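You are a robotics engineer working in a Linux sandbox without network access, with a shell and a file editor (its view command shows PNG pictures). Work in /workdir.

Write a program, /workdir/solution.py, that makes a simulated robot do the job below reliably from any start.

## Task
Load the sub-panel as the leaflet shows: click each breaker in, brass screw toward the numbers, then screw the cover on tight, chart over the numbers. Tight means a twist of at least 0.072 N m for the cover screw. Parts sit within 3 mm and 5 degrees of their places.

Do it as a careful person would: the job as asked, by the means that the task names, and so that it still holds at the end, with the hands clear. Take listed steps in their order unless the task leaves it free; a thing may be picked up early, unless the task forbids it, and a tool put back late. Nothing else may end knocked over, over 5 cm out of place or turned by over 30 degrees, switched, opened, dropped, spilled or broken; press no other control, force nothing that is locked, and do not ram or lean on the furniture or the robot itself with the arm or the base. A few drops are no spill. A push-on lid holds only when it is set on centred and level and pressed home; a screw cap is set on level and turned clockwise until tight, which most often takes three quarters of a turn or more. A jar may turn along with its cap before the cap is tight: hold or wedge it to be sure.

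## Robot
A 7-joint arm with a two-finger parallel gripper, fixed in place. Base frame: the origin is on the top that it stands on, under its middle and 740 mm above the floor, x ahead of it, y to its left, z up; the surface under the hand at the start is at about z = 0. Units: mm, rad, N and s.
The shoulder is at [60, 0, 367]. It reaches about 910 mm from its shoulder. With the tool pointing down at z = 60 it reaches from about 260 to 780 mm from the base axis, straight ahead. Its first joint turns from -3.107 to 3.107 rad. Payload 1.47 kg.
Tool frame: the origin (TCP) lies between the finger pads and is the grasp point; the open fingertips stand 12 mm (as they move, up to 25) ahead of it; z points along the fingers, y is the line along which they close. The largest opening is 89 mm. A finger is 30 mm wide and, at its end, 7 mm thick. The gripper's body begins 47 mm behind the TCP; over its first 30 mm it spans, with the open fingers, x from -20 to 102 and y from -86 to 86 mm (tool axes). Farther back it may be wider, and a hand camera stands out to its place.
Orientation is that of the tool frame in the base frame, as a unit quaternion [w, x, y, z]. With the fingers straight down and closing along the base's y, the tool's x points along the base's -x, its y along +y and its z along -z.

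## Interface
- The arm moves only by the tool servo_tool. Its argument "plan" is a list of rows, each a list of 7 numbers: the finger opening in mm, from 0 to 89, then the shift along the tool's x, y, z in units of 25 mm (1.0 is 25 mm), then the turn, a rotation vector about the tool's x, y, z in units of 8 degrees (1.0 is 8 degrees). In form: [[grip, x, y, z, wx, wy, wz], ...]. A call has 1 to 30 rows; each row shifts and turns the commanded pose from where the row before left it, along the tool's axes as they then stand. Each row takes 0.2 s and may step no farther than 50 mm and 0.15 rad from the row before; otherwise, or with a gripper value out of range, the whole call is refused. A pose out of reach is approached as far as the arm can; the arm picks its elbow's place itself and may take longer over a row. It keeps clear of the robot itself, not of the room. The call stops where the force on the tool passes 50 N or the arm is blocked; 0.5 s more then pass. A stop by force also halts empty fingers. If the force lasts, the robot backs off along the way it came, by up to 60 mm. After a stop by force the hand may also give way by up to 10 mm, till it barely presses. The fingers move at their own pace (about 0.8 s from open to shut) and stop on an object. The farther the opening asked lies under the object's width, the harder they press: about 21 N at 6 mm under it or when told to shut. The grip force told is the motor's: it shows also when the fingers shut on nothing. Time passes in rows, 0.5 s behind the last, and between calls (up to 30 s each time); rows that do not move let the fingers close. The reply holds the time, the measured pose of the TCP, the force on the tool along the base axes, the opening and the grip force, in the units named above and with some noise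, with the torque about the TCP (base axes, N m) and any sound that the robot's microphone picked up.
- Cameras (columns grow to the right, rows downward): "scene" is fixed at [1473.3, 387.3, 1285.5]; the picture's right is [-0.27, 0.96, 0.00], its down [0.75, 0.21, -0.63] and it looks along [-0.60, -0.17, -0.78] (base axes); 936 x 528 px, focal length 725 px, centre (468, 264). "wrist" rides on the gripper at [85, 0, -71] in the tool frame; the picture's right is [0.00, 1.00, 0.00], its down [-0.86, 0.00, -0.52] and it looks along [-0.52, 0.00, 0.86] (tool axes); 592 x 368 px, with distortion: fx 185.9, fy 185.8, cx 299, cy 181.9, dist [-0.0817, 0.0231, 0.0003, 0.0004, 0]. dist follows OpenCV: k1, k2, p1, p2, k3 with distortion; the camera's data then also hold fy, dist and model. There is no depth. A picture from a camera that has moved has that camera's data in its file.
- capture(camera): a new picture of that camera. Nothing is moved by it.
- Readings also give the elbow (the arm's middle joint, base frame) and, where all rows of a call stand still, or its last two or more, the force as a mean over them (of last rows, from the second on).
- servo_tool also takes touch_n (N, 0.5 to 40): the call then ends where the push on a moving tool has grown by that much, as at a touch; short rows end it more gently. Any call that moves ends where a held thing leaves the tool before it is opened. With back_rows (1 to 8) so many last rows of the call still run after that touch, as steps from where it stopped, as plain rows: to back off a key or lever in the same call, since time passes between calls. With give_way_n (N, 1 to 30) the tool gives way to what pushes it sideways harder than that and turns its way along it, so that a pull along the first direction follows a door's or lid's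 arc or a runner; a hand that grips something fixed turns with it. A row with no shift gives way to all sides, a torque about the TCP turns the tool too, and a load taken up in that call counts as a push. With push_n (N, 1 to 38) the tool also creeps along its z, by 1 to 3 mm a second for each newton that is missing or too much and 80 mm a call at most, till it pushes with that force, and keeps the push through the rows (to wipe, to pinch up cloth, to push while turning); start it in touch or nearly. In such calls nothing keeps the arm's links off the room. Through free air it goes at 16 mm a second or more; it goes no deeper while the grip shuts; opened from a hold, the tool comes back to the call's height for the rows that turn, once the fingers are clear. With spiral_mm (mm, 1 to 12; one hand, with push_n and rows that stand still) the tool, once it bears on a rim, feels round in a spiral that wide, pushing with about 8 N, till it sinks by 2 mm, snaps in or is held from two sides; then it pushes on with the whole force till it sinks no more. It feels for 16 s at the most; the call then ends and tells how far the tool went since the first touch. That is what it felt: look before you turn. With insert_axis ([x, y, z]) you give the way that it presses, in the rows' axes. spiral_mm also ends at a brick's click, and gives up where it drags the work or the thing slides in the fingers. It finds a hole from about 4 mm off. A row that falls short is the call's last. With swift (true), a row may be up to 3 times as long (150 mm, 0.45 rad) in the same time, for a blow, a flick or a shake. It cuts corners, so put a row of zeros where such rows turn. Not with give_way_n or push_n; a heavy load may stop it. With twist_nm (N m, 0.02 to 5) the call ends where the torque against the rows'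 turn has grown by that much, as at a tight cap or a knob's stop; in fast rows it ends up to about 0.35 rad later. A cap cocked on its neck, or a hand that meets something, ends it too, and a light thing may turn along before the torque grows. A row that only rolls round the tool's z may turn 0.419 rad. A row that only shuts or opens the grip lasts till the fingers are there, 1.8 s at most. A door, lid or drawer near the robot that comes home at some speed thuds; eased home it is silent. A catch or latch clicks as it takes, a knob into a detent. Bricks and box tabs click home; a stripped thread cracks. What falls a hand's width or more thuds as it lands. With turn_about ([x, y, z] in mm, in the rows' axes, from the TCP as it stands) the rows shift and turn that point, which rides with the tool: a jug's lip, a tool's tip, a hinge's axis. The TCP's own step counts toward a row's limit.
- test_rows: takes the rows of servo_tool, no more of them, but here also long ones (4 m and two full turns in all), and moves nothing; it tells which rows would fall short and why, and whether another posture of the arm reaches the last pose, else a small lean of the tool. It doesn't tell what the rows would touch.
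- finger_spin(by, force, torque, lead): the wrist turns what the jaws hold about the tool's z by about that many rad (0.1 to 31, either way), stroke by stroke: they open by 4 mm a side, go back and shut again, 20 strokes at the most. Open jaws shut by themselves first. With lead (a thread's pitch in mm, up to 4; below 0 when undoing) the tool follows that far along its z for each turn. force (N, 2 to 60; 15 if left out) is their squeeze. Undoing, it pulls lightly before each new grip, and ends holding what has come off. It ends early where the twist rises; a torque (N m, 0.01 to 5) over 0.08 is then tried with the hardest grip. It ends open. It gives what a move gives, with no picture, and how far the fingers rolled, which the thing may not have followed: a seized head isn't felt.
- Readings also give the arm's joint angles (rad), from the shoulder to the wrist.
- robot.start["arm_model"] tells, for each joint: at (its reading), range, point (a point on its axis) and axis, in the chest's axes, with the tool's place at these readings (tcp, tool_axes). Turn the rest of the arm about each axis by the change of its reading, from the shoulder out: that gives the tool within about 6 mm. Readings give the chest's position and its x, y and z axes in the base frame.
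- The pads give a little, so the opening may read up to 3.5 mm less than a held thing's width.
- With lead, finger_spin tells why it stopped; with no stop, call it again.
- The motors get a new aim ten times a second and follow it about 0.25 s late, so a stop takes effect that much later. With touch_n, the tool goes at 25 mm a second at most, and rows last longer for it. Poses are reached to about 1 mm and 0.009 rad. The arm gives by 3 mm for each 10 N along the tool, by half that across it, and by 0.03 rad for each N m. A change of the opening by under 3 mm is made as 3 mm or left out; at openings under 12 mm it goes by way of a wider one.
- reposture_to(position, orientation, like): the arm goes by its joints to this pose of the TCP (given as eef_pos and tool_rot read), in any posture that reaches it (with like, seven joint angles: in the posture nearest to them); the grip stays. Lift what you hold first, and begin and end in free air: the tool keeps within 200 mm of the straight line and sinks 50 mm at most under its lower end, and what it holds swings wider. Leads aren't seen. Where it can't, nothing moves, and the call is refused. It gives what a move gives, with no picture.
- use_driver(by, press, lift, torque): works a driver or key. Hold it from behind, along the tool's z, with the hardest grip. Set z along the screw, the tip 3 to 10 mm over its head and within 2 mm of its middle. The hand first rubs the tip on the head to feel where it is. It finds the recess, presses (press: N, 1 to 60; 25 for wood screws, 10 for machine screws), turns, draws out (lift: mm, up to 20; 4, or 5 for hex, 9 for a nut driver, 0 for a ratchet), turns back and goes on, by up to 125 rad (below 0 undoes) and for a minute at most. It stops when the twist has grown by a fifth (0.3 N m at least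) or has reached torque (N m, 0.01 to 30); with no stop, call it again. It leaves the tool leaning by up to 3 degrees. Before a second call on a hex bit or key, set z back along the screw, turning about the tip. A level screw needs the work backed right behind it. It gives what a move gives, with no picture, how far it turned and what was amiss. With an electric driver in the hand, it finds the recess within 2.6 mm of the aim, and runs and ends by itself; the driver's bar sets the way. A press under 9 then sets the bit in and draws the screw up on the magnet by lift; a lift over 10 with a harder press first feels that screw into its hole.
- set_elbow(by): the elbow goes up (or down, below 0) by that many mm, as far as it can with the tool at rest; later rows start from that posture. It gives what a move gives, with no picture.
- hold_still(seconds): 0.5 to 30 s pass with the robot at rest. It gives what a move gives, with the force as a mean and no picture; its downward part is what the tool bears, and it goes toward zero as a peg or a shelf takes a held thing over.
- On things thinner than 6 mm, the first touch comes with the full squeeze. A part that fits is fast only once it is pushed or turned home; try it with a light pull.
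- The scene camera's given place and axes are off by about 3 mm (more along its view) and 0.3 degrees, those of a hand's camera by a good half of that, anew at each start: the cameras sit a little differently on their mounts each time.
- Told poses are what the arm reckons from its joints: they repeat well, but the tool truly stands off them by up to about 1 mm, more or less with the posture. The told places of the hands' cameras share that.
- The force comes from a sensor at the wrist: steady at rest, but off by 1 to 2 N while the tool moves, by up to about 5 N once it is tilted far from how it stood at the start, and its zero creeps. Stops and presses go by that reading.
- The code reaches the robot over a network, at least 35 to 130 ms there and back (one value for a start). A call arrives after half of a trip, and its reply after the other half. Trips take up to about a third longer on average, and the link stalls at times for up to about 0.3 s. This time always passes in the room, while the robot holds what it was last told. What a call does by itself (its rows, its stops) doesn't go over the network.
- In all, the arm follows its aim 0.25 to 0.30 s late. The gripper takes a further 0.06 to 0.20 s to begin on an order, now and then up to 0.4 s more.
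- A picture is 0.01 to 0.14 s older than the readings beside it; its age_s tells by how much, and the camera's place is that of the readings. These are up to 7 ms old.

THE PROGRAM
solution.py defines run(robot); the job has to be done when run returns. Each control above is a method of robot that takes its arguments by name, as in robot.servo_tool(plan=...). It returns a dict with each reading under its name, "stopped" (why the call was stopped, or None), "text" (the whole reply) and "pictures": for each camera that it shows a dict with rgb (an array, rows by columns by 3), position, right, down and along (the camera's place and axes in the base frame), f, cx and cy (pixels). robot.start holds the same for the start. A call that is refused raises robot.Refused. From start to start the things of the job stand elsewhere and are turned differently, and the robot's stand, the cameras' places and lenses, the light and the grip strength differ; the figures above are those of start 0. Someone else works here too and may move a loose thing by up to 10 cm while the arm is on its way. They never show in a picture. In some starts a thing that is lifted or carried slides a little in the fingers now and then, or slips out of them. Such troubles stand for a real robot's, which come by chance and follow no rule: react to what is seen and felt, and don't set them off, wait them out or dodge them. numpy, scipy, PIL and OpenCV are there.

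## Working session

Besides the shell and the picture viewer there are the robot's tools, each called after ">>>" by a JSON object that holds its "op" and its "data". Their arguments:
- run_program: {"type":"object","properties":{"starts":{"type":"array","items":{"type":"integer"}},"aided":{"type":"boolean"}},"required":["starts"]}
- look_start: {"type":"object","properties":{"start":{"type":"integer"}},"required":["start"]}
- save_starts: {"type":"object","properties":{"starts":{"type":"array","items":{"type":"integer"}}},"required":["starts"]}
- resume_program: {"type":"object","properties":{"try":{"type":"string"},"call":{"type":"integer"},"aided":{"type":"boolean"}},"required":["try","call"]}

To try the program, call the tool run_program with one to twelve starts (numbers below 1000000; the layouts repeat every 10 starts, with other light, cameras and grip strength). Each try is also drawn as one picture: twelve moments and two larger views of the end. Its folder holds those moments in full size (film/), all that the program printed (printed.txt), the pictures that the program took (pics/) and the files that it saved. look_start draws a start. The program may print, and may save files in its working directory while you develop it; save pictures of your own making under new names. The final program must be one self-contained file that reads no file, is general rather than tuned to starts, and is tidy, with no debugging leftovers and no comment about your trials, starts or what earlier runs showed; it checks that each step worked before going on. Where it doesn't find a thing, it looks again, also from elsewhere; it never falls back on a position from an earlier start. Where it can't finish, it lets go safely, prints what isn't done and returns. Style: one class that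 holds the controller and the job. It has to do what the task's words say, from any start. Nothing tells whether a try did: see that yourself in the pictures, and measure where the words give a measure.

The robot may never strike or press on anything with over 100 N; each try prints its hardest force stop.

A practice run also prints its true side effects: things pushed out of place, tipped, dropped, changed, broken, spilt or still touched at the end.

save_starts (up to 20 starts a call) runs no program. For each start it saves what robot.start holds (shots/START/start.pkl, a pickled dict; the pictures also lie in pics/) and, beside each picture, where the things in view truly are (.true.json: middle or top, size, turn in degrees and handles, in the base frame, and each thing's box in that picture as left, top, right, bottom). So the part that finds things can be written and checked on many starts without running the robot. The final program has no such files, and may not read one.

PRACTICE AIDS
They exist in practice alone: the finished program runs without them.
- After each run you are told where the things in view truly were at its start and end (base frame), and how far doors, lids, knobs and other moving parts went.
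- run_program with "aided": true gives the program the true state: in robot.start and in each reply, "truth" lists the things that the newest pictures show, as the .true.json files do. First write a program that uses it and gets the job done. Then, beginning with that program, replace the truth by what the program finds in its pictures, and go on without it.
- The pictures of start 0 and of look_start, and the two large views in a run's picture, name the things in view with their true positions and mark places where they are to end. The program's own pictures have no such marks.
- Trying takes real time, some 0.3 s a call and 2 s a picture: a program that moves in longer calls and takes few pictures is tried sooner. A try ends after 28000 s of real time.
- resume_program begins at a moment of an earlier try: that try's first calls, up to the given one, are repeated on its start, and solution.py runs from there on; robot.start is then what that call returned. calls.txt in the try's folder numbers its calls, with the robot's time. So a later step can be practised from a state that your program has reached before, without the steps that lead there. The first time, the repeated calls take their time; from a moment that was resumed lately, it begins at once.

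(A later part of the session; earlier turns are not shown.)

```bash
cd /workdir; cat src/d_find.py src/e_handle.py
```

```text
    # ------------------------------------------------------------------------- finding the things

    def open_masks(self, views, without=()):
        """For each view, where it shows neither the hand nor one of the known things."""
        masks = [view.free.copy() for view in views]
        for view, mask in zip(views, masks):
            for pose, boxes in self.obstacles(without):
                ends = carry(pose, corners(boxes))
                self.blot(view, np.linspace(ends[:, None], ends, 5).reshape(-1, 3), mask)
        return masks

    def shown(self, views, hue, points, without=()):
        """The mean of a hue where the views show the points; with no hue, the share that they show."""
        values = []
        for view in views:
            pixels = self.project(view, points)
            seen = sample(view.free, pixels) > 0.99
            for screen in self.obstacles(without):
                seen &= ~hidden(self.eye(view), points, *screen)
            values += (sample(view.hues[hue], pixels)[seen] if hue else seen).tolist()
        return sum(values) / max(len(values), 1)

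    def fit_breaker(self, views, breaker, play=ON_TABLE, frame=None, reach=6):
        """Fits a breaker and tells which end has the brass screw; gives how well it agrees."""
        parts = [("black", BREAKER[0]), (breaker.colour, BREAKER[1])]
        agreement = self.fit(views, breaker, parts, play, frame, reach)
        ends = [breaker.pose, breaker.pose @ turn(Z * np.pi)]
        signs = []
        for end in ends:
            toggle = carry(end, list(product((-2, 2), (5, 7, 9), (72.5,))))
            brass = carry(end, list(product((-2, 0, 2), (-31, -29, -27), (47.5,))))
            signs.append(self.shown(views, "black", toggle, [breaker]) - self.shown(views, "black", brass, [breaker]))
        breaker.pose, breaker.sure = ends[int(np.argmax(signs))], abs(signs[0] - signs[1])
        head = carry(breaker.pose, list(product((-11, 0, 11), (-18, -9, 0, 9, 18), (50, 55, 60))))
        return agreement * ramp(self.shown(views, breaker.colour, head, [breaker]), 0.2, 0.5)

    def find_breakers(self, views):
        """Finds the loose breakers; tells whether all that are still needed are there."""
        self.breakers, guesses, wanted = [], [], ORDER[self.filled:]
        masks = self.open_masks(views)
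        for colour, rest in product(sorted(set(wanted)), RESTS):
            pattern = [(colour if hue == "head" else hue, *row) for hue, *row in BREAKER_PATTERNS[rest]]
            for score, pose in self.match(views, pattern, (400, 0), 480, 3, 8, 16, masks):
                guess = SimpleNamespace(pose=pose @ RESTS[rest], boxes=BREAKER, colour=colour, rest=rest)
                if score > 0.64:
                    guesses.append((score + self.fit_breaker(views, guess, reach=4), guess))
        for merit, guess in sorted(guesses, key=lambda pair: -pair[0]):
            core = carry(guess.pose, list(product((0,), (-15, 0, 15), (10, 30, 55))))
            known = [other.colour for other in self.breakers].count(guess.colour)
            if merit > 1.3 and self.distance(core).min() > 3 and known < wanted.count(guess.colour):
                self.breakers.append(guess)
        return len(self.breakers) == len(wanted)

    def likeness(self, views, gains, pose):
        """The sum of the gains over the body, the head and the edges of a breaker in that pose."""
        points, total = carry(pose, BREAKER_CORNERS), 0.0
        for view, gain in zip(views, gains):
            eye, canvas = self.eye(view), np.zeros(view.free.shape, np.uint8)
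            pixels = np.int32(8 * self.project(view, points)).reshape(3, 8, 2)
            farthest = np.linalg.norm(points - eye, axis=1).reshape(3, 8).argmax(axis=1)
            for part in (0, 1, 2)[::1 if (eye - pose[:3, 3]) @ pose[:3, 2] > 46 else -1]:
                cv2.fillConvexPoly(canvas, cv2.convexHull(pixels[part]), 1 + part % 2, shift=3)
                cv2.polylines(canvas, pixels[part, NEAR_EDGES[farthest[part]]], False, 3, shift=3)
            x, y, width, height = cv2.boundingRect(canvas)
            total += np.choose(canvas[y:y + height, x:x + width], gain[:, y:y + height, x:x + width]).sum()
        return total

    def fit_stray(self, views, colour, head):
        """A breaker in any pose, found by trial round the place of its head; None if none fits."""
        gains = []
        for view in views:
            level = cv2.GaussianBlur(np.log(view.rgb.mean(axis=2) + 0.035), (0, 0), 1.0)
            steep = ramp(np.hypot(*np.gradient(level)), 0.015, 0.06)
            gains.append(view.free * np.array([0 * steep, view.hues["black"] - 1 - 0.3 * steep,
                                               3 * view.hues[colour] - 1.2, 3 * steep - 1.5]))
        core = list(product((-8, 8), (-33, 0, 33), (5, 23, 41))) + list(product((-8, 8), (-17, 17), (58,)))

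        def tried(poses):
            points = carry(np.array(poses), core)
            sunk = ((self.distance(points) < 0.5) | (points[..., 2] < 0)).sum(axis=1)
            return [(self.likeness(views, gains, pose) - 25 * len(views) * count, pose)
                    for pose, count in zip(poses, sunk)]

        def best(rivals, count):
            return sorted(rivals, key=lambda rival: -rival[0])[:count]

        spins = Rotation.random(900, random_state=self.random).as_rotvec()
        family = best(tried([shift(head) @ turn(spin) @ shift(-54 * Z) for spin in spins]), 36)
        for size in np.geomspace(1, 0.08, 40):
            changes = self.random.normal(0, size, (10, 6)) * [4, 4, 12, 0.3, 0.3, 0.3]
            changes *= self.random.random(changes.shape) < 0.5
            family = best([best([rival] + tried([nudge(shift(carry(rival[1], 54 * Z)), change) @ rival[1]
                                                 for change in changes]), 1)[0]
                           for rival in family], max(len(family) - 1, 3))
        self.log("stray", colour, [rival[0] for rival in family])
        stray = SimpleNamespace(pose=family[0][1], boxes=BREAKER, colour=colour, rest="askew")
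        return stray if self.shown(views, colour, carry(stray.pose, core[-4:])) > 0.5 else None

    def stray_head(self, views, colour, centre, radius):
        """How plainly the views show a head that belongs to no known breaker, and where."""
        masks = self.open_masks(views, [self.panel])
        for (view, mask), slot in product(zip(views, masks), range(self.filled)):
            if ORDER[slot] == colour:
                self.blot(view, carry(self.panel.pose @ shift(SLOTS[slot], 0, FLOOR), corners(np.add(BREAKER[1], [-4, 4] * 3))), mask)
        found = [(*self.match(views, [(colour, 1, height, [(-9, 9, -9, 9)])], centre, radius, 3, masks=masks)[0], height)
                 for height in range(15, 100, 14)]
        score, pose, height = max(found, key=lambda row: row[0])
        return score, carry(pose, height * Z)

    def find_strays(self, views):
        """Finds breakers that have fallen askew or into the panel."""
        for colour in sorted(set(ORDER[self.filled:])):
            if [other.colour for other in self.breakers].count(colour) < ORDER[self.filled:].count(colour):
                score, head = self.stray_head(views, colour, (400, 0), 480)
                self.log("stray head", colour, score, head)
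                if score > 0.55:
                    close = [self.look(head, 200, bearing(head - BASE) + side * DEG, lean=-10 * DEG)
                             for side in (-135, -45, 45, 135)]
                    stray = self.fit_stray(close, colour, self.stray_head(close, colour, head, 40)[1])
                    self.breakers += [stray] if stray else []
        return len(self.breakers) == len(ORDER) - self.filled

    def fit_panel(self, views, play=ON_TABLE, **options):
        parts = PANEL_PARTS + [("copper", stab) for stab in STABS[self.filled:]]
        return self.fit(views, self.panel, parts, play, **options)

    def find_panel(self, views):
        slots = [("orange", 0.15, 17, [stab[:4]]) for stab in STABS[self.filled:]] + [
            (colour, 0.25, 80, [(x - 10, x + 10, -19, 19)]) for colour, x in zip(ORDER, SLOTS[:self.filled])]
        score, pose = self.match(views, PANEL_PATTERN + slots, (500, 0), 550, 5)[0]
        self.log("find panel", score)
        if score > 0.75:
            self.panel = SimpleNamespace(pose=pose, boxes=self.panel.boxes if self.panel else PANEL)
        return score > 0.75 and self.fit_panel(views, reach=4) > 0.4

    def find_leaflet(self, views):
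        score, pose = self.match(views, LEAFLET_PATTERN, (450, 0), 550, 8)[0]
        self.leaflet = SimpleNamespace(pose=pose @ BOARD, boxes=LEAFLET)
        return self.fit(views, self.leaflet, [("white", (-210, 210, 0, 306, 0, 0))], ON_TABLE) > 0.35

    def fit_cover(self, views, play=(20, 20, 5, 0.1, 0.1, 0.2), **options):
        return self.fit(views, self.cover, COVER_PARTS + [("wood", WINDOW)], play, **options)

    def find_cover(self, views):
        score, pose = self.match(views, COVER_PATTERN, (600, 50), 600, 5)[0]
        if score > 0.8:
            self.cover = SimpleNamespace(pose=shift(Z * 16) @ pose, boxes=COVER)
        return score > 0.8 and self.fit_cover(views) > 0.5

    def find_driver(self, views):
        score, pose = self.match(views, DRIVER_PATTERN, (500, 0), 500, 4)[0]
        if score > 0.75:
            self.driver = SimpleNamespace(pose=pose @ shift(Z * 15) @ turn(Y * 4 * DEG), boxes=DRIVER)
        return score > 0.75

    def look(self, target, distance, heading=None, without=(), lean=15 * DEG):
        """Takes a picture of a place from about that distance; at the usual lean, from right above."""
        options = np.array(list(product(np.arange(12) * 30 * DEG, np.array([-20, 0, 20, 40, 60]) * DEG,
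                                        (1, 1.25, 1.6))))
        poses = np.array([downward(target, side, slant) @ shift(-EYE - GAZE * distance * far)
                          for side, slant, far in options])
        costs = 2 * np.abs(options[:, 1] - lean) + 2 * options[:, 2] + self.jitter(len(poses))
        if heading is not None:
            costs += 3 * (1 - np.cos(options[:, 0] - heading))
        costs[self.hand_room(poses, self.grip, load=self.load) < 20] = np.inf
        costs[poses[:, 2, 3] < 50] = np.inf
        for screen in self.obstacles(without):
            costs += 3 * hidden(target + 5 * Z, carry(poses, EYE), *screen)
        self.travel_best(poses, costs)
        return self.snap()

    def overview(self, stations, height=340):
        """Pictures from stations round the robot, each (distance, bearing, lean)."""
        views = []
        for distance, side, lean in stations:
            poses = np.array([downward(BASE + carry(turn(Z * side * DEG), [distance, 0, height + rise]),
                                       side * DEG, lean * DEG) for rise in (0, 40, 80, 130)])
            blocked = self.hand_room(poses, self.grip, load=self.load) < 25
            try:
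                self.travel_best(poses, np.where(blocked, np.inf, [0, 1, 2, 3]))
            except Unreachable:
                continue
            views.append(self.snap())
        return views

    def search(self, what, *finders):
        """Looks over the table, and again from elsewhere, till all finders have found their things."""
        views = []
        for stations in (NEAR_STATIONS + FAR_STATIONS, MORE_STATIONS):
            views += self.overview(stations)
            if all([finder(views) for finder in finders]):
                return views
        raise Setback(f"did not find {what}")

    def survey(self):
        """Finds everything, and measures on the panel how the camera sits on the hand."""
        self.move(shift(Z * max(370 - self.pose[2, 3], 0)) @ self.aim)
        self.set_grip(89)
        views = self.search("the panel, its cover, the driver or the leaflet", self.find_panel,
                            self.find_leaflet, self.find_cover, self.find_driver)
        middle = carry(self.panel.pose, 30 * Z)
        outward = bearing(middle - BASE)
        close = [self.look(middle, distance, outward + side * DEG)
                 for side, distance in ((45, 260), (130, 190), (-130, 220), (-45, 170))]
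        self.mount = np.eye(4)
        if self.fit_panel(close, reach=6, calibrate=True) < 0.5:
            raise Setback("the panel does not show as expected")
        self.find_leaflet(views)
        self.find_cover(views)
        if not self.find_breakers(views):
            self.find_breakers(views + self.overview(MORE_STATIONS))
        feet = [carry(thing.pose, corners(thing.boxes[0]))
                for thing in (self.panel, self.leaflet, self.driver, *self.breakers)]
        self.table = cv2.convexHull(np.float32(np.vstack([*feet, [[100, -100, 0], [100, 100, 0]]])[:, :2]))

    def look_again(self):
        """After a setback, when things may lie elsewhere: finds them anew."""
        self.set_grip(89)
        views = self.overview(NEAR_STATIONS + FAR_STATIONS)
        for thing, fitter, finder in ((self.panel, self.fit_panel, self.find_panel),
                                      (self.cover, self.fit_cover, self.find_cover)):
            before = thing.pose
            agreement = fitter(views, reach=3)
            self.log("again", agreement, (inverse(before) @ thing.pose)[:3, 3])
            if agreement < 0.6 or np.linalg.norm(thing.pose[:3, 3] - before[:3, 3]) < 2:
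                thing.pose = before
            if agreement < 0.6:
                finder(views)
        self.find_driver(views)
        if not (self.find_breakers(views) or self.find_strays(views)):
            views += self.overview(MORE_STATIONS)
            if not self.find_breakers(views):
                self.find_strays(views)
        self.log("breakers", len(self.breakers), "of", len(ORDER) - self.filled)

    # ---------------------------------------------------------------------------------- handling

    def grip_costs(self, poses, opening, without, load=None, least=2.0, near=None):
        """Postures and costs for coming to the tool poses along the fingers with that opening."""
        room = np.min([self.hand_room(poses @ shift(-back * Z), opening, without, None if back else load)
                       for back in (0, 22, RUN_UP)], axis=0)
        joints, costs = np.zeros((len(poses), 7)), np.full(len(poses), np.inf)
        free = (room > least) & (carry(poses, hand_balls(opening - 13)[:18, :3])[..., 2].min(axis=1) > 2.5)
        for pose in self.shunned:
            free &= np.abs(inverse(pose) @ poses - np.eye(4))[:, :3].max(axis=1) @ [50, 50, 50, 1] > 30
        if free.any():
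            joints[free], strain = self.postures(poses[free], near)
            before, reached = self.solve(poses[free] @ shift(-RUN_UP * Z), joints[free])
            reached &= np.abs(before - joints[free]).max(axis=1) < 0.7
            reached &= self.solve(shift(50 * Z) @ poses[free], joints[free])[1]
            joints[free] = before
            costs[free] = np.where(reached, strain + 8 / (room[free] + 2), np.inf)
        return joints, costs

    def take(self, thing, grip, joints):
        """Comes to a thing along the fingers and shuts them on it."""
        pose = thing.pose @ grip.pose
        self.set_grip(grip.opening)
        self.travel(pose @ shift(-RUN_UP * Z), joints)
        if self.move(pose, step=12, touch=5):
            self.shunned = self.shunned[-1:] + [pose]
            raise Setback("the fingers met something")
        self.settle(pose, within=0.8)
        self.set_grip(0)
        if abs(self.opening - grip.width + 0.5) > 3:
            self.set_grip(grip.opening)
            raise Setback("the fingers shut on the wrong width")
        thing.grip, thing.origin, self.held = grip, thing.pose, thing
        self.keep(inverse(self.pose) @ thing.pose)

    def keep(self, pose):
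        """Notes how the held thing sits in the tool frame."""
        self.held.in_hand = pose
        self.load = box_balls(self.held.boxes, 12.5)
        self.load[:, :3] = carry(pose, self.load[:, :3])

    def holding(self):
        return self.held is not None and abs(self.opening - self.held.grip.width + 0.5) < 4

    def release(self, back=RUN_UP):
        """Opens the fingers and draws them back."""
        thing = self.held
        thing.pose = self.pose @ thing.in_hand
        self.set_grip(thing.grip.opening)
        self.held, self.load = None, np.zeros((0, 4))
        self.move(self.aim @ shift(-back * Z), step=15)

    def set_down(self, pose, above=25.0):
        """Lowers the held thing onto what lies under the pose, and lets go."""
        tool = pose @ inverse(self.held.in_hand)
        self.move(shift(above * Z) @ tool, step=15)
        if self.move(shift(10 * Z) @ tool, step=10, touch=4):
            raise Setback("something lies in the way")
        self.move(shift(-5 * Z) @ tool, step=1.5, touch=2.5)
        self.release()

    def put_back(self):
        """Takes the held thing back to where it came from."""
        self.travel(shift(25 * Z) @ self.held.origin @ inverse(self.held.in_hand))
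        self.set_down(self.held.origin)

    def inland(self, point):
        """How far a point lies within the part of the table that things were found on."""
        return cv2.pointPolygonTest(self.table, (float(point[0]), float(point[1])), True)

    def bare_table(self, view, thing):
        """A test of which table points the view shows bare, or covered by that thing alone."""
        line = np.arange(-400, 401, 4.0)
        origin = carry(thing.pose, [0, 0, 0]) * [1, 1, 0]
        ground = origin + np.dstack([*np.meshgrid(line, line), np.zeros((len(line),) * 2)])
        pixels = self.project(view, ground)
        wood = sample(view.hues["wood"] * view.free, pixels) > 0.6
        own = hidden(self.eye(view), ground.reshape(-1, 3) - Z, thing.pose,
                     np.add(thing.boxes, [-9, 9] * 3)).reshape(wood.shape)
        bare = np.uint8(wood & (sample(view.hues["speck"], pixels) < 0.25))
        near = bare * (cv2.dilate(np.uint8(own), np.ones((15, 15))) > 0)
        if near.any():
            bare |= own & (cv2.fillConvexPoly(0 * bare, cv2.convexHull(cv2.findNonZero(near)), 1) > 0)
        return lambda points: sample(np.float32(bare), (points - origin)[..., :2] / 4 + 100) > 0.99
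```

```bash
cd /workdir; cat src/f_breakers.py src/z_run.py dev/wrap.py dev/off.py dev/build.py dev/ed.py dev/rep.sh
```

```text
    # ---------------------------------------------------------------------------------- breakers

    def pick_costs(self, breaker, grips):
        """Postures and costs for taking a breaker with each of the grips."""
        joints, costs = np.zeros((len(grips), 7)), np.zeros(len(grips))
        for opening in {grip.opening for grip in grips}:
            some = [k for k, grip in enumerate(grips) if grip.opening == opening]
            poses = np.array([breaker.pose @ grips[k].pose for k in some])
            joints[some], costs[some] = self.grip_costs(poses, opening, [breaker])
        return joints, costs + [grip.cost for grip in grips] + self.jitter(len(grips))

    def choose_breaker(self):
        """The breaker for the next slot that is easiest to take, or else one that hems it in."""
        def effort(breaker):
            costs = self.pick_costs(breaker, GRIPS)[1]
            steep = np.array([grip.pose[2, 2] > -0.49 for grip in GRIPS])
            return min(costs[:2].min() - 3, (costs + 4 * steep).min())

        fitting = [breaker for breaker in self.breakers if breaker.colour == ORDER[self.filled]]
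        if not fitting:
            raise Setback(f"no {ORDER[self.filled]} breaker is in sight")
        askew = [breaker for breaker in self.breakers if breaker.rest == "askew"]
        best = min(askew or fitting, key=effort)
        for breaker in sorted(self.breakers, key=lambda other: np.linalg.norm(
                carry(other.pose, 32 * Z) - carry(best.pose, 32 * Z)))[:4]:
            if np.isfinite(effort(breaker)):
                return breaker
        raise Setback("no way to take the breaker")

    def inspect(self, breaker):
        """Looks closely at a breaker and its neighbours; gives the view."""
        middle = carry(breaker.pose, 32 * Z)
        view = self.look(middle, 190, without=[breaker])
        for other in self.breakers:
            place, before = carry(other.pose, 32 * Z), other.pose
            near = np.linalg.norm(place - middle) < 130
            plain = self.shown([view], None, carry(before, BREAKER_CORNERS[:16]), [other]) > 0.9
            if other.rest != "askew" and (other is breaker or near and plain):
                agreement = self.fit_breaker([view], other)
                self.log("inspect", other.colour, other.rest, agreement, other.sure,
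                         carry(other.pose, 32 * Z) - place)
                if agreement < (0.55 if other is breaker else 0.25):
                    raise Setback("a breaker is not where it was")
                if other is not breaker:
                    other.pose = before
        return view

    def places(self, breaker, stance, bare):
        """Poses in which a breaker would rest in that stance on bare table, the nearest first."""
        here = carry(breaker.pose, 32 * Z) * [1, 1, 0]
        spots = here + np.array(list(product(range(-360, 361, 20), range(-360, 361, 20), [0])))
        spots = spots[np.abs(np.linalg.norm(spots - BASE, axis=1) - 450) < 190]
        spots = spots[np.argsort(np.linalg.norm(spots - here, axis=1))]
        poses = np.array([shift(spot) for spot in spots[bare(spots)]]).reshape(-1, 1, 4, 4)
        poses = (poses @ [turn(Z * k * 30 * DEG) @ stance for k in range(12)]).reshape(-1, 4, 4)
        volume = list(product((-17, 0, 17), range(-42, 43, 7), range(-4, 78, 9)))
        return poses[bare(carry(poses, volume)).all(axis=1)][:1500] if len(poses) else poses

    def best_place(self, breaker, grip, joints, places, sequels):
        """The cost of the best place to set a breaker down at, for one of the next grips, and it."""
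        load = box_balls(BREAKER, 12.5) + [0, 0, 0, 8]
        load[:, :3] = carry(inverse(grip.pose), load[:, :3])
        room = self.hand_room(places @ grip.pose, grip.opening, [breaker], load)
        costs = np.linalg.norm(places[:, :3, 3] - breaker.pose[:3, 3], axis=1) / 400 + 10 / np.maximum(room, 1e-3)
        costs += [max(120 - self.inland(place), 0) ** 2 / 2500 for place in carry(places, 32 * Z)]
        some = np.argsort(costs + self.random.random(len(places)))[:70]
        costs = costs[some] + self.grip_costs(places[some] @ grip.pose, grip.opening, [breaker], load, 5, joints)[1]
        places, costs = places[some[np.argsort(costs)[:10]]], np.sort(costs)[:10]
        costs += np.min([self.grip_costs(places @ sequel.pose, sequel.opening, [breaker], None, 6)[1]
                         for sequel in sequels], axis=0)
        return costs.min(), places[costs.argmin()]

    def plan_setting(self, breaker, view):
        """How to take a breaker and where to set it down: upright, or else where it is freer."""
        joints, costs = self.pick_costs(breaker, GRIPS)
        bare = self.bare_table(view, breaker)
        rest = breaker.rest if breaker.rest in RESTS else "lying"
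        as_now = max((RESTS[rest], RESTS[rest] @ turn(Z * np.pi)),
                     key=lambda stance: stance[2, :3] @ breaker.pose[2, :3])
        uprighting = [grip for grip in GRIPS if grip.pose[2, 2] < -0.6 and (as_now @ grip.pose)[2, 2] < -0.6]
        for rest, stance, sequels in (("upright", np.eye(4), GRIPS[:2]), (rest, as_now, uprighting[:4])):
            places, plans = self.places(breaker, stance, bare), []
            for k in np.argsort(costs)[:np.isfinite(costs).sum() if len(places) else 0]:
                if len(plans) < 3 and (stance @ GRIPS[k].pose)[2, 2] < -0.49:
                    cost, place = self.best_place(breaker, GRIPS[k], joints[k], places, sequels)
                    plans += [(costs[k] + cost, k, place)] if np.isfinite(cost) else []
            if plans:
                _, k, place = min(plans, key=lambda plan: plan[0])
                return GRIPS[k], joints[k], rest, place
        return None

    def refit_held(self, view):
        """Sees how the breaker sits in the fingers now."""
        breaker = self.held
        if not self.holding():
            raise Setback("the breaker has slipped out")
        breaker.pose = before = view.tool @ breaker.in_hand
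        parts = [("black", BREAKER[0]), (breaker.colour, BREAKER[1])]
        agreement = self.fit([view], breaker, parts, (0.6, 0.3, 2.5, 0.01, 0.015, 0.005),
                             view.tool @ shift(15 * Z), reach=8)
        change = inverse(before) @ breaker.pose
        self.log("held", agreement, change[:3, 3], Rotation.from_matrix(change[:3, :3]).as_rotvec() / DEG)
        if agreement > 0.45:
            self.keep(inverse(view.tool) @ breaker.pose)
        return agreement

    def set_anew(self, breaker, view):
        """Takes a breaker and sets it down so that it is a step nearer to being seated."""
        plan = self.plan_setting(breaker, view) or self.plan_setting(
            breaker, self.look(carry(breaker.pose, 32 * Z), 380))
        if not plan:
            raise Setback("no place to set the breaker down")
        grip, joints, rest, place = plan
        self.log("set", rest, np.arccos(-grip.pose[2, 2]) / DEG, grip.width, place[:2, 3])
        self.take(breaker, grip, joints)
        self.travel(shift(25 * Z) @ place @ inverse(breaker.in_hand))
        self.refit_held(self.snap())
        self.set_down(place)
        breaker.pose, breaker.rest = place, rest

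    def clicks_in(self):
        """Pushes the held breaker home; tells whether it clicked or withstands a light pull."""
        for force in (28, 36):
            if "snap" in str(self.press(force, rows=8).get("heard")):
                return True
            self.press(2)
            if self.move(shift(5 * Z) @ self.aim, step=1, touch=5):
                return True
            self.move(shift(-10 * Z) @ self.aim, step=1.5, touch=4)
        return False

    def seat(self, breaker):
        """Clicks the held breaker into the next slot."""
        def over(height, aside=0.0):
            return self.panel.pose @ shift(SLOTS[self.filled] + aside, 0, FLOOR + height) @ inverse(breaker.in_hand)

        self.travel(over(90, 3))
        view = self.snap()
        self.refit_held(view)
        before = self.panel.pose
        agreement = self.fit_panel([view], (3, 3, 0, 0, 0, 0.02), reach=5)
        self.log("panel", agreement, (inverse(before) @ self.panel.pose)[:2, 3])
        if agreement < 0.35:
            raise Setback("the panel is not where it was")
        self.move(over(75, 3))
        if self.move(over(24, 3), step=10, touch=5):
            raise Setback("the breaker met something over its slot")
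        self.settle(over(20))
        self.move(over(-3), step=1.5, touch=4)
        self.log("touch", (inverse(over(0)) @ self.pose)[:3, 3])
        if self.pose[2, 3] - over(0)[2, 3] > 11:
            self.press(10, spiral_mm=3)
            self.log("spiral", (inverse(over(0)) @ self.pose)[:3, 3], self.reply.get("heard"))
        if not self.clicks_in():
            raise Setback("the breaker did not click in")
        self.log("push", (inverse(over(0)) @ self.pose)[:3, 3], self.reply["ft_force"], self.reply.get("heard"))
        self.press(2)
        self.breakers = [other for other in self.breakers if other is not breaker]
        self.panel.boxes = self.panel.boxes + [
            tuple(np.add(box, np.repeat([SLOTS[self.filled], 0, FLOOR], 2))) for box in BREAKER]
        self.filled += 1
        self.release(70)

    def load_slot(self):
        """Stands a breaker of the right colour up, takes it from above and seats it."""
        for _ in range(7):
            breaker = self.choose_breaker()
            view = self.inspect(breaker)
            joints, costs = self.pick_costs(breaker, GRIPS[:2])
            slot = self.panel.pose @ shift(SLOTS[self.filled], 0, FLOOR)
            costs += [self.postures(slot @ grip.pose, near)[1][0] for grip, near in zip(GRIPS, joints)]
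            if breaker.colour == ORDER[self.filled] and breaker.rest == "upright" and np.isfinite(costs.min()):
                if breaker.sure < 0.4:
                    raise Setback("the brass screw does not show")
                self.take(breaker, GRIPS[costs.argmin()], joints[costs.argmin()])
                return self.seat(breaker)
            self.set_anew(breaker, view)
        raise Setback("the breaker would not stand where it can be taken")

    # ----------------------------------------------------------------------------------- the job

    def log(self, *items):
        print(f"{self.reply['t']:.0f}", *(np.round(item, 2) if isinstance(item, (float, list, np.ndarray))
                                          else item for item in items))

    def recover(self):
        """After a setback: takes back what the hand still holds, and draws the hand clear."""
        self.aim = self.pose.copy()
        self.rest()
        if self.holding():
            try:
                return self.put_back()
            except Setback:
                if self.holding():
                    self.move(shift(-self.pose[2, 3] * Z) @ self.aim, step=4, touch=4)
                    return self.release()
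        self.held, self.load = None, np.zeros((0, 4))
        if self.pose[2, 3] < 130:
            self.move(self.aim @ shift(-RUN_UP * Z), step=15)

    def attempt(self, step, tries=6):
        """Carries a step out; where it fails, looks at things afresh and tries again."""
        for self.tries in range(tries):
            try:
                if self.tries:
                    self.recover()
                    if self.panel:
                        self.look_again()
                return step()
            except Setback as setback:
                trouble = setback
                self.log("SETBACK", setback)
        raise trouble

    def work(self):
        if not self.panel:
            self.attempt(self.survey, 2)
        while self.filled < len(ORDER):
            self.checkpoint()
            self.attempt(self.load_slot)
        self.checkpoint()

    def checkpoint(self):
        pass


def run(robot):
    SubPanelJob(robot).work()


# ---- development wrapper ----
import pickle, base64, time, traceback
class Counter:
    def __init__(s, robot, start, n):
        s._r, s.start, s.n, s.Refused, s.caps, s.truth = robot, start, n, robot.Refused, 0, None
    def __getattr__(s, name):
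        f = getattr(s._r, name)
        def call(**k):
            r = f(**k)
            s.n += 1
            print(s.n, name, {a: (b if a != 'plan' else (len(b), np.round(np.sum(b, 0)[1:4] * 25, 1).tolist(), b[-1][0])) for a, b in k.items() if a not in ('like', 'orientation', 'position')},
                  *[f"{a}={r[a]}" for a in ('t', 'eef_pos', 'ft_force', 'torque', 'opening', 'heard', 'stopped') if r.get(a) is not None], file=CALLS, flush=True)
            if name == 'capture':
                s.caps += 1; s.truth = r.get('truth'); s.pic = r['pictures']
            return r
        return call
class Dev(SubPanelJob):
    def state(s): return {k: v for k, v in vars(s).items() if k not in ('robot', 'reply')}
    def checkpoint(s):
        pickle.dump((s.robot.n, s.state()), open(f'ck_{s.robot.n}.pkl', 'wb')); s.log('CHECKPOINT', s.robot.n, 'filled', s.filled)
    def snap(s):
        v = super().snap(); pic = dict(s.robot.pic['wrist']); pic['rgb'] = cv2.imencode('.png', np.asarray(pic['rgb']))[1]
        pickle.dump({'pic': pic, 'state': s.state(), 'truth': s.robot.truth}, open(f'v{s.robot.n:04d}.pkl', 'wb')); return v
    def log(s, *items):
        print(f"{s.robot.n} t{s.reply['t']:.0f}", *(np.round(i, 2) if isinstance(i, (float, list, np.ndarray)) else i for i in items), file=LOG, flush=True)
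def run(robot):
    global LOG, CALLS
    CALLS = open('trace.txt', 'w')
    LOG = open('log.txt', 'w'); np.set_printoptions(suppress=True, linewidth=200)
    n, state = pickle.loads(base64.b64decode(STATE)) if STATE else (0, None)
    start = robot.start
    if state:
        start = {**MODEL, **start}
        if 'eef_pos' not in start: start.update(robot.hold_still(seconds=0.5)); n += 1
    j = Dev(Counter(robot, start, n))
    if state: vars(j).update(state); j.note(start)
    t0 = time.time()
    try:
        globals().get('experiment', Dev.work)(j)
    except Exception:
        print(traceback.format_exc()[-200:]); j.log(traceback.format_exc())
    j.log('END', time.time() - t0, time.process_time())
    print('filled', j.filled, 'calls', j.robot.n)
import sys,pickle,glob,time,os
sys.path.insert(0,'/workdir/dev')
from build import source
open('/tmp/sol.py','w').write(source()); sys.path.insert(0,'/tmp')
from sol import *
from sheet import sheet
np.set_printoptions(precision=2,suppress=True,linewidth=200)
def job(s):
    st=pickle.load(open(f'/workdir/shots/{s%20}/start.pkl','rb'))
    return SubPanelJob(SimpleNamespace(start=st))
def view(j,f):
    d=pickle.load(open(f,'rb')); j.pose=d['pose']; j.opening=d['opening']; j.joints=d['q']; return j.develop(d['pic'])
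def views(j,s,pat): return [view(j,f) for f in sorted(glob.glob(f'/workdir/runs/018_start{s}/{pat}.pkl'))]
def truth(s,n): return [t for t in pickle.load(open(f'/workdir/runs/018_start{s}/truth.pkl','rb')) if n in t['name']]
def yaw(p): return bearing(p[:3,0])/DEG
def wrap(a): return (a+180)%360-180
def show(v,sc=1):
    im=(np.clip(v.rgb*0.8,0,1)**0.8*255).astype(np.uint8)
    return cv2.resize(im,None,fx=sc,fy=sc,interpolation=cv2.INTER_CUBIC)
def draw(j,v,th,parts,sc=2,im=None):
    im=show(v,sc) if im is None else im
    l,f,n,w=j.edges(v,th.pose,parts,j.obstacles([th])+[(th.pose,th.boxes)],2.5)
    p=j.project(v,carry(th.pose,l))
    for a,b,c in zip(p,f,w):
        ok=np.linalg.norm(a-b)<1 and c>.5
        cv2.circle(im,tuple(np.int32((a+.5)*sc*8-4)),8,(0,255,0) if ok else (255,0,255),-1,shift=3)
    return im
def load(f):
    d=pickle.load(open(f,'rb')); j=job(0); vars(j).update(d['state']); d['pic']['rgb']=cv2.imdecode(d['pic']['rgb'],1); j.reply={'t':0}; j.truth=d['truth']
    return j,j.develop(d['pic'])
def state(f):
    j=job(0); vars(j).update(pickle.load(open(f,'rb'))[1]); j.reply={'t':0}; return j
import glob,sys,base64
def source():
    s=open('/workdir/src/a_head.py').read(); i=s.index('\n\ndef unit')
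    s=s[:i]+open('/workdir/src/a1_looks.py').read()+s[i:]
    for f in sorted(glob.glob('/workdir/src/*.py')):
        if not f.endswith(('a_head.py','a1_looks.py')):
            t=open(f).read(); s+=('\n' if f.endswith('b_motion.py') else '')+t
    return s
if __name__=='__main__':
    ck=[a for a in sys.argv[1:] if a.endswith('.pkl')]; extra=[a for a in sys.argv[1:] if a.endswith('.py')]
    st=base64.b64encode(open(ck[0],'rb').read()).decode() if ck else ''
    open('/workdir/solution.py','w').write(source()+open('/workdir/dev/wrap.py').read()+open('/workdir/dev/model.py').read()+f'STATE={st!r}\n'+''.join(open(f).read() for f in extra))
def sub(f,a,b):
    f='/workdir/src/'+f; s=open(f).read(); assert s.count(a)==1,(f,s.count(a),a); open(f,'w').write(s.replace(a,b))
def between(f,a,b,new):
    f='/workdir/src/'+f; s=open(f).read(); i=s.index(a); k=s.index(b,i+len(a)) if b else len(s); open(f,'w').write(s[:i]+new+s[k:])
#!/bin/bash
for d in /workdir/runs/$1_start*; do echo "== $d $(grep END $d/log.txt) snaps $(grep -c 'push.*snap' $d/log.txt) highcarry $(grep -c 'carry False' $d/log.txt)"; grep "SETBACK\|stray\|spiral\|push.*None\|Error\|set lying\|breakers " $d/log.txt | cut -c1-${2:-120} | head -${3:-14}; done
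```

View /workdir/start0/pics/000_scene.png

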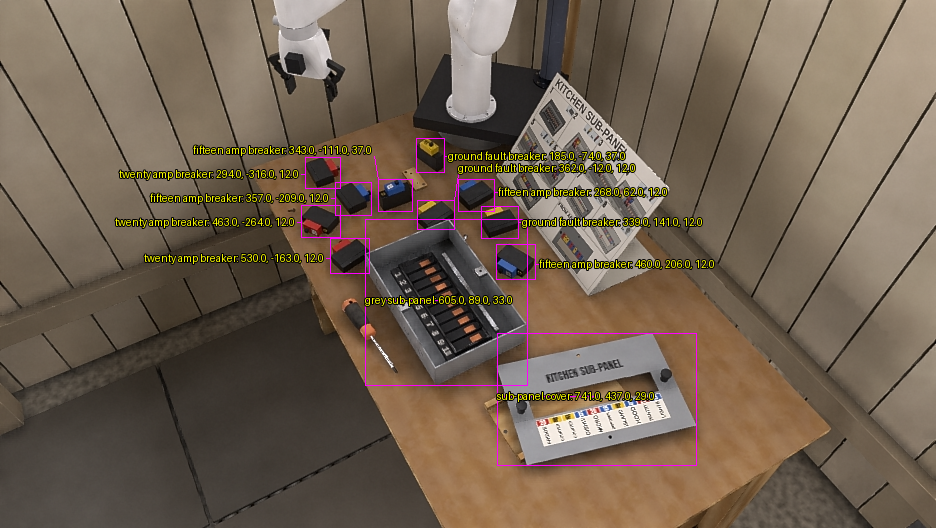

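```bash
cd /workdir; ls runs | tail -12; ls runs/023_start31 | grep -v '^v0' | head -30; tail -30 runs/023_start31/log.txt | cut -c1-160; grep -n "stopped" runs/023_start31/trace.txt | grep -v "as much as" | cut -c1-330
```

```text
019_start30
020_start30
021_start32
021_start35
021_start38
021_start39
022_start38
023_start31
023_start32
023_start35
023_start38
023_start39
calls.txt
ck_160.pkl
ck_242.pkl
ck_291.pkl
ck_33.pkl
ck_338.pkl
ck_436.pkl
ck_492.pkl
ck_85.pkl
film
film.png
log.txt
pics
printed.txt
solution.py
trace.txt
605 t927 SETBACK the fingers met something
627 t952 again 0.92 [0.38 0.66 0.  ]
627 t952 again 0.79 [-0.03  0.12  0.13]
627 t952 breakers 3 of 3
631 t966 inspect blue upright 1.0 1.98 [1.29 0.51 0.  ]
634 t974 SETBACK the fingers met something
656 t998 again 0.92 [0.3  0.64 0.  ]
656 t998 again 0.77 [ 0.15 -0.1  -0.57]
656 t998 breakers 3 of 3
659 t1010 inspect blue upright 0.97 2.0 [1.22 1.24 0.  ]
662 t1021 SETBACK the fingers met something
662 t1021 Traceback (most recent call last):
  File "solution.py", line 1378, in run
    globals().get('experiment', Dev.work)(j)
    ~~~~~~~~~~~~~~~~~~~~~~~~~~~~~~~~~~~~~^^^
  File "solution.py", line 1329, in work
    self.attempt(self.load_slot)
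    ~~~~~~~~~~~~^^^^^^^^^^^^^^^^
  File "solution.py", line 1322, in attempt
    raise trouble
  File "solution.py", line 1318, in attempt
    return step()
  File "solution.py", line 1284, in load_slot
    self.take(breaker, GRIPS[costs.argmin()], joints[costs.argmin()])
    ~~~~~~~~~^^^^^^^^^^^^^^^^^^^^^^^^^^^^^^^^^^^^^^^^^^^^^^^^^^^^^^^^
  File "solution.py", line 1051, in take
    raise Setback("the fingers met something")
<run_path>.Setback: the fingers met something

662 t1021 END 525.57 124.41
115:115 reposture_to {} t=179.5 eef_pos=[426.1, -6.0, 74.5] ft_force=[0.0, -0.7, 0.1] torque=[0.05, -0.01, 0.01] opening=48.1 stopped=the force on the tool passed its limit at 50 N (the readings are from after the stop); the commanded pose is now the measured one
194:194 servo_tool {'plan': (2, [0.0, 0.0, -20.0], 0.0)} t=305.8 eef_pos=[363.5, -65.4, 92.5] ft_force=[0.4, -0.2, 0.3] torque=[0.03, 0.03, 0.01] opening=22.3 stopped=stopped in row 2: the held thing left the tool; the commanded pose is now the measured one
352:352 servo_tool {'plan': (2, [-10.0, 0.0, -17.3], 0.0)} t=541.1 eef_pos=[241.6, -177.8, 49.3] ft_force=[-0.2, 0.1, 0.4] torque=[-0.03, -0.05, 0.02] opening=28.1 stopped=stopped in row 2: the held thing left the tool; the commanded pose is now the measured one
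521:521 reposture_to {} t=796.0 eef_pos=[364.9, 163.5, 116.0] ft_force=[-0.1, 0.1, 0.3] torque=[-0.03, -0.02, 0.0] opening=30.1 stopped=the held thing left the tool; the commanded pose is now the measured one
```

```bash
cd /workdir; sed -n 105,120p runs/023_start31/trace.txt | cut -c1-260; sed -n 105,120p runs/023_start31/calls.txt | cut -c1-420; sed -n 1,30p runs/023_start31/log.txt | cut -c1-140
```

```text
105 reposture_to {} t=162.4 eef_pos=[375.8, -169.1, 93.4] ft_force=[0.1, -0.2, -0.7] torque=[0.08, 0.04, -0.02] opening=41.9
106 reposture_to {} t=163.7 eef_pos=[370.2, -185.3, 98.2] ft_force=[-0.8, -0.2, -1.3] torque=[0.04, -0.02, 0.08] opening=41.9
107 hold_still {'seconds': 0.5} t=164.8 eef_pos=[370.3, -185.3, 98.1] ft_force=[-0.4, -0.2, -0.7] torque=[0.08, -0.01, 0.05] opening=41.9
108 capture {'camera': 'wrist'}
109 servo_tool {'plan': (1, [0.4, 0.0, -0.0], 0.0)} t=165.7 eef_pos=[370.4, -185.4, 97.8] ft_force=[-0.3, -0.2, -0.6] torque=[0.09, 0.03, 0.03] opening=41.9
110 servo_tool {'plan': (2, [-12.9, -0.0, 7.7], 0.0), 'touch_n': 4} t=166.9 eef_pos=[370.4, -185.5, 83.4] ft_force=[0.0, 0.0, -0.5] torque=[0.09, 0.05, -0.01] opening=41.9
111 servo_tool {'plan': (10, [-12.9, -0.0, 7.7], 0.0), 'touch_n': 2.5} t=169.2 eef_pos=[370.4, -185.8, 73.2] ft_force=[0.0, 0.0, 0.8] torque=[0.02, 0.04, 0.02] opening=41.9 stopped=stopped in row 8: the force on the tool changed by as much as was asked; the co
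112 servo_tool {'plan': (1, [0.0, 0.0, 0.0], 56.0)} t=170.6 eef_pos=[370.4, -185.8, 73.2] ft_force=[-0.2, -0.1, 0.4] torque=[0.07, 0.01, 0.01] opening=56.3
113 servo_tool {'plan': (4, [-0.0, 0.0, -45.0], 56.0)} t=173.3 eef_pos=[350.9, -152.1, 96.3] ft_force=[0.1, -0.1, 0.2] torque=[0.05, 0.03, -0.01] opening=56.3
114 servo_tool {'plan': (4, [111.8, -0.3, -66.3], 56.0)} t=177.3 eef_pos=[351.5, -152.0, 226.3] ft_force=[0.2, -0.2, 0.1] torque=[0.03, 0.02, -0.03] opening=56.3
115 reposture_to {} t=179.5 eef_pos=[426.1, -6.0, 74.5] ft_force=[0.0, -0.7, 0.1] torque=[0.05, -0.01, 0.01] opening=48.1 stopped=the force on the tool passed its limit at 50 N (the readings are from after the stop); the commanded pose is now the measured one
116 hold_still {'seconds': 0.5} t=180.6 eef_pos=[425.5, -7.3, 74.5] ft_force=[-0.3, 0.1, 0.3] torque=[0.03, -0.01, 0.01] opening=43.2
117 servo_tool {'plan': (3, [-0.0, -0.0, -45.0], 56.0)} t=181.8 eef_pos=[410.6, 20.5, 107.3] ft_force=[-0.2, 0.1, 0.3] torque=[0.02, 0.01, 0.0] opening=56.0
118 servo_tool {'plan': (1, [0.0, 0.0, 0.0], 89.0)} t=183.0 eef_pos=[410.5, 20.3, 107.2] ft_force=[-0.1, -0.1, 0.1] torque=[0.03, 0.0, 0.01] opening=88.7
119 servo_tool {'plan': (1, [16.1, 22.0, -29.3], 89.0)} t=183.9 eef_pos=[410.8, 20.8, 147.4] ft_force=[-0.2, 0.1, 0.1] torque=[0.01, -0.01, 0.0] opening=88.7
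120 reposture_to {} t=187.6 eef_pos=[275.2, -321.5, 288.0] ft_force=[-0.3, -0.1, 0.1] torque=[0.01, -0.03, -0.01] opening=88.7
105 162.4 s reposture_to
106 163.7 s reposture_to
107 164.8 s hold_still
108 164.8 s capture
109 165.7 s servo_tool
110 166.9 s servo_tool
111 169.2 s servo_tool
112 170.6 s servo_tool
113 173.3 s servo_tool
114 177.3 s servo_tool
115 179.5 s reposture_to
116 180.6 s hold_still
117 181.8 s servo_tool
118 183.0 s servo_tool
119 183.9 s servo_tool
120 187.6 s reposture_to
21 t21 find panel 0.9
33 t44 CHECKPOINT 33 filled 0
37 t60 inspect red lying 0.95 0.41 [-0.32 -1.33  0.  ]
37 t60 set upright 60.0 42 [ 319.34 -225.09]
46 t74 carry True 20.0 61 0.0 1.08 102.2
51 t84 held 1.0 [0.43 0.03 0.4 ] [ 0.02  0.79 -0.06]
60 t96 inspect red upright 1.0 2.0 [0.44 0.18 0.  ]
60 t96 inspect blue lying 0.87 0.86 [-0.89 -0.82  0.  ]
60 t96 inspect red lying 0.79 0.64 [-0.37 -0.14  0.  ]
69 t110 carry True 21.0 30 0.0 0.28 179.3
77 t119 held 0.94 [-0.83 -1.06  0.56] [-0.63  0.57  0.12]
77 t119 panel 0.94 [-0.16  0.4 ]
81 t128 touch [-0.08 -0.37 -0.61]
82 t130 push [0.12 0.29 0.78] [-12.4  -3.1  27. ] snap
85 t134 CHECKPOINT 85 filled 1
88 t139 inspect yellow lying 0.93 0.01 [-0.32 -0.59  0.  ]
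88 t139 inspect blue lying 0.94 1.32 [0.23 0.07 0.  ]
88 t139 set upright 60.0 42 [ 377.88 -200.34]
97 t153 carry True 20.0 41 0.0 0.02 108.82
108 t165 held 0.95 [-0.52  0.03 -0.19] [ 0.02  0.53 -0.06]
115 t180 SETBACK the arm was stopped: the force on the tool passed its limit at 50 N (the readings are from after the stop); the commanded p
138 t206 again 0.88 [10.09  4.08  0.  ]
138 t206 again 0.81 [-0.13  0.2   0.17]
138 t206 breakers 9 of 9
142 t223 inspect red lying 0.86 0.0 [-0.24 -0.38  0.  ]
142 t223 inspect red lying 0.91 0.8 [-0.55 -0.7   0.  ]
142 t223 inspect yellow lying 0.7 0.0 [-0.12 -0.2   0.  ]
142 t223 inspect yellow upright 1.0 2.0 [-0.13 -1.13 -0.  ]
142 t223 inspect blue lying 0.99 0.86 [-0.2  -0.31  0.  ]
148 t231 carry True 20.0 42 0.0 0.3 183.17
```

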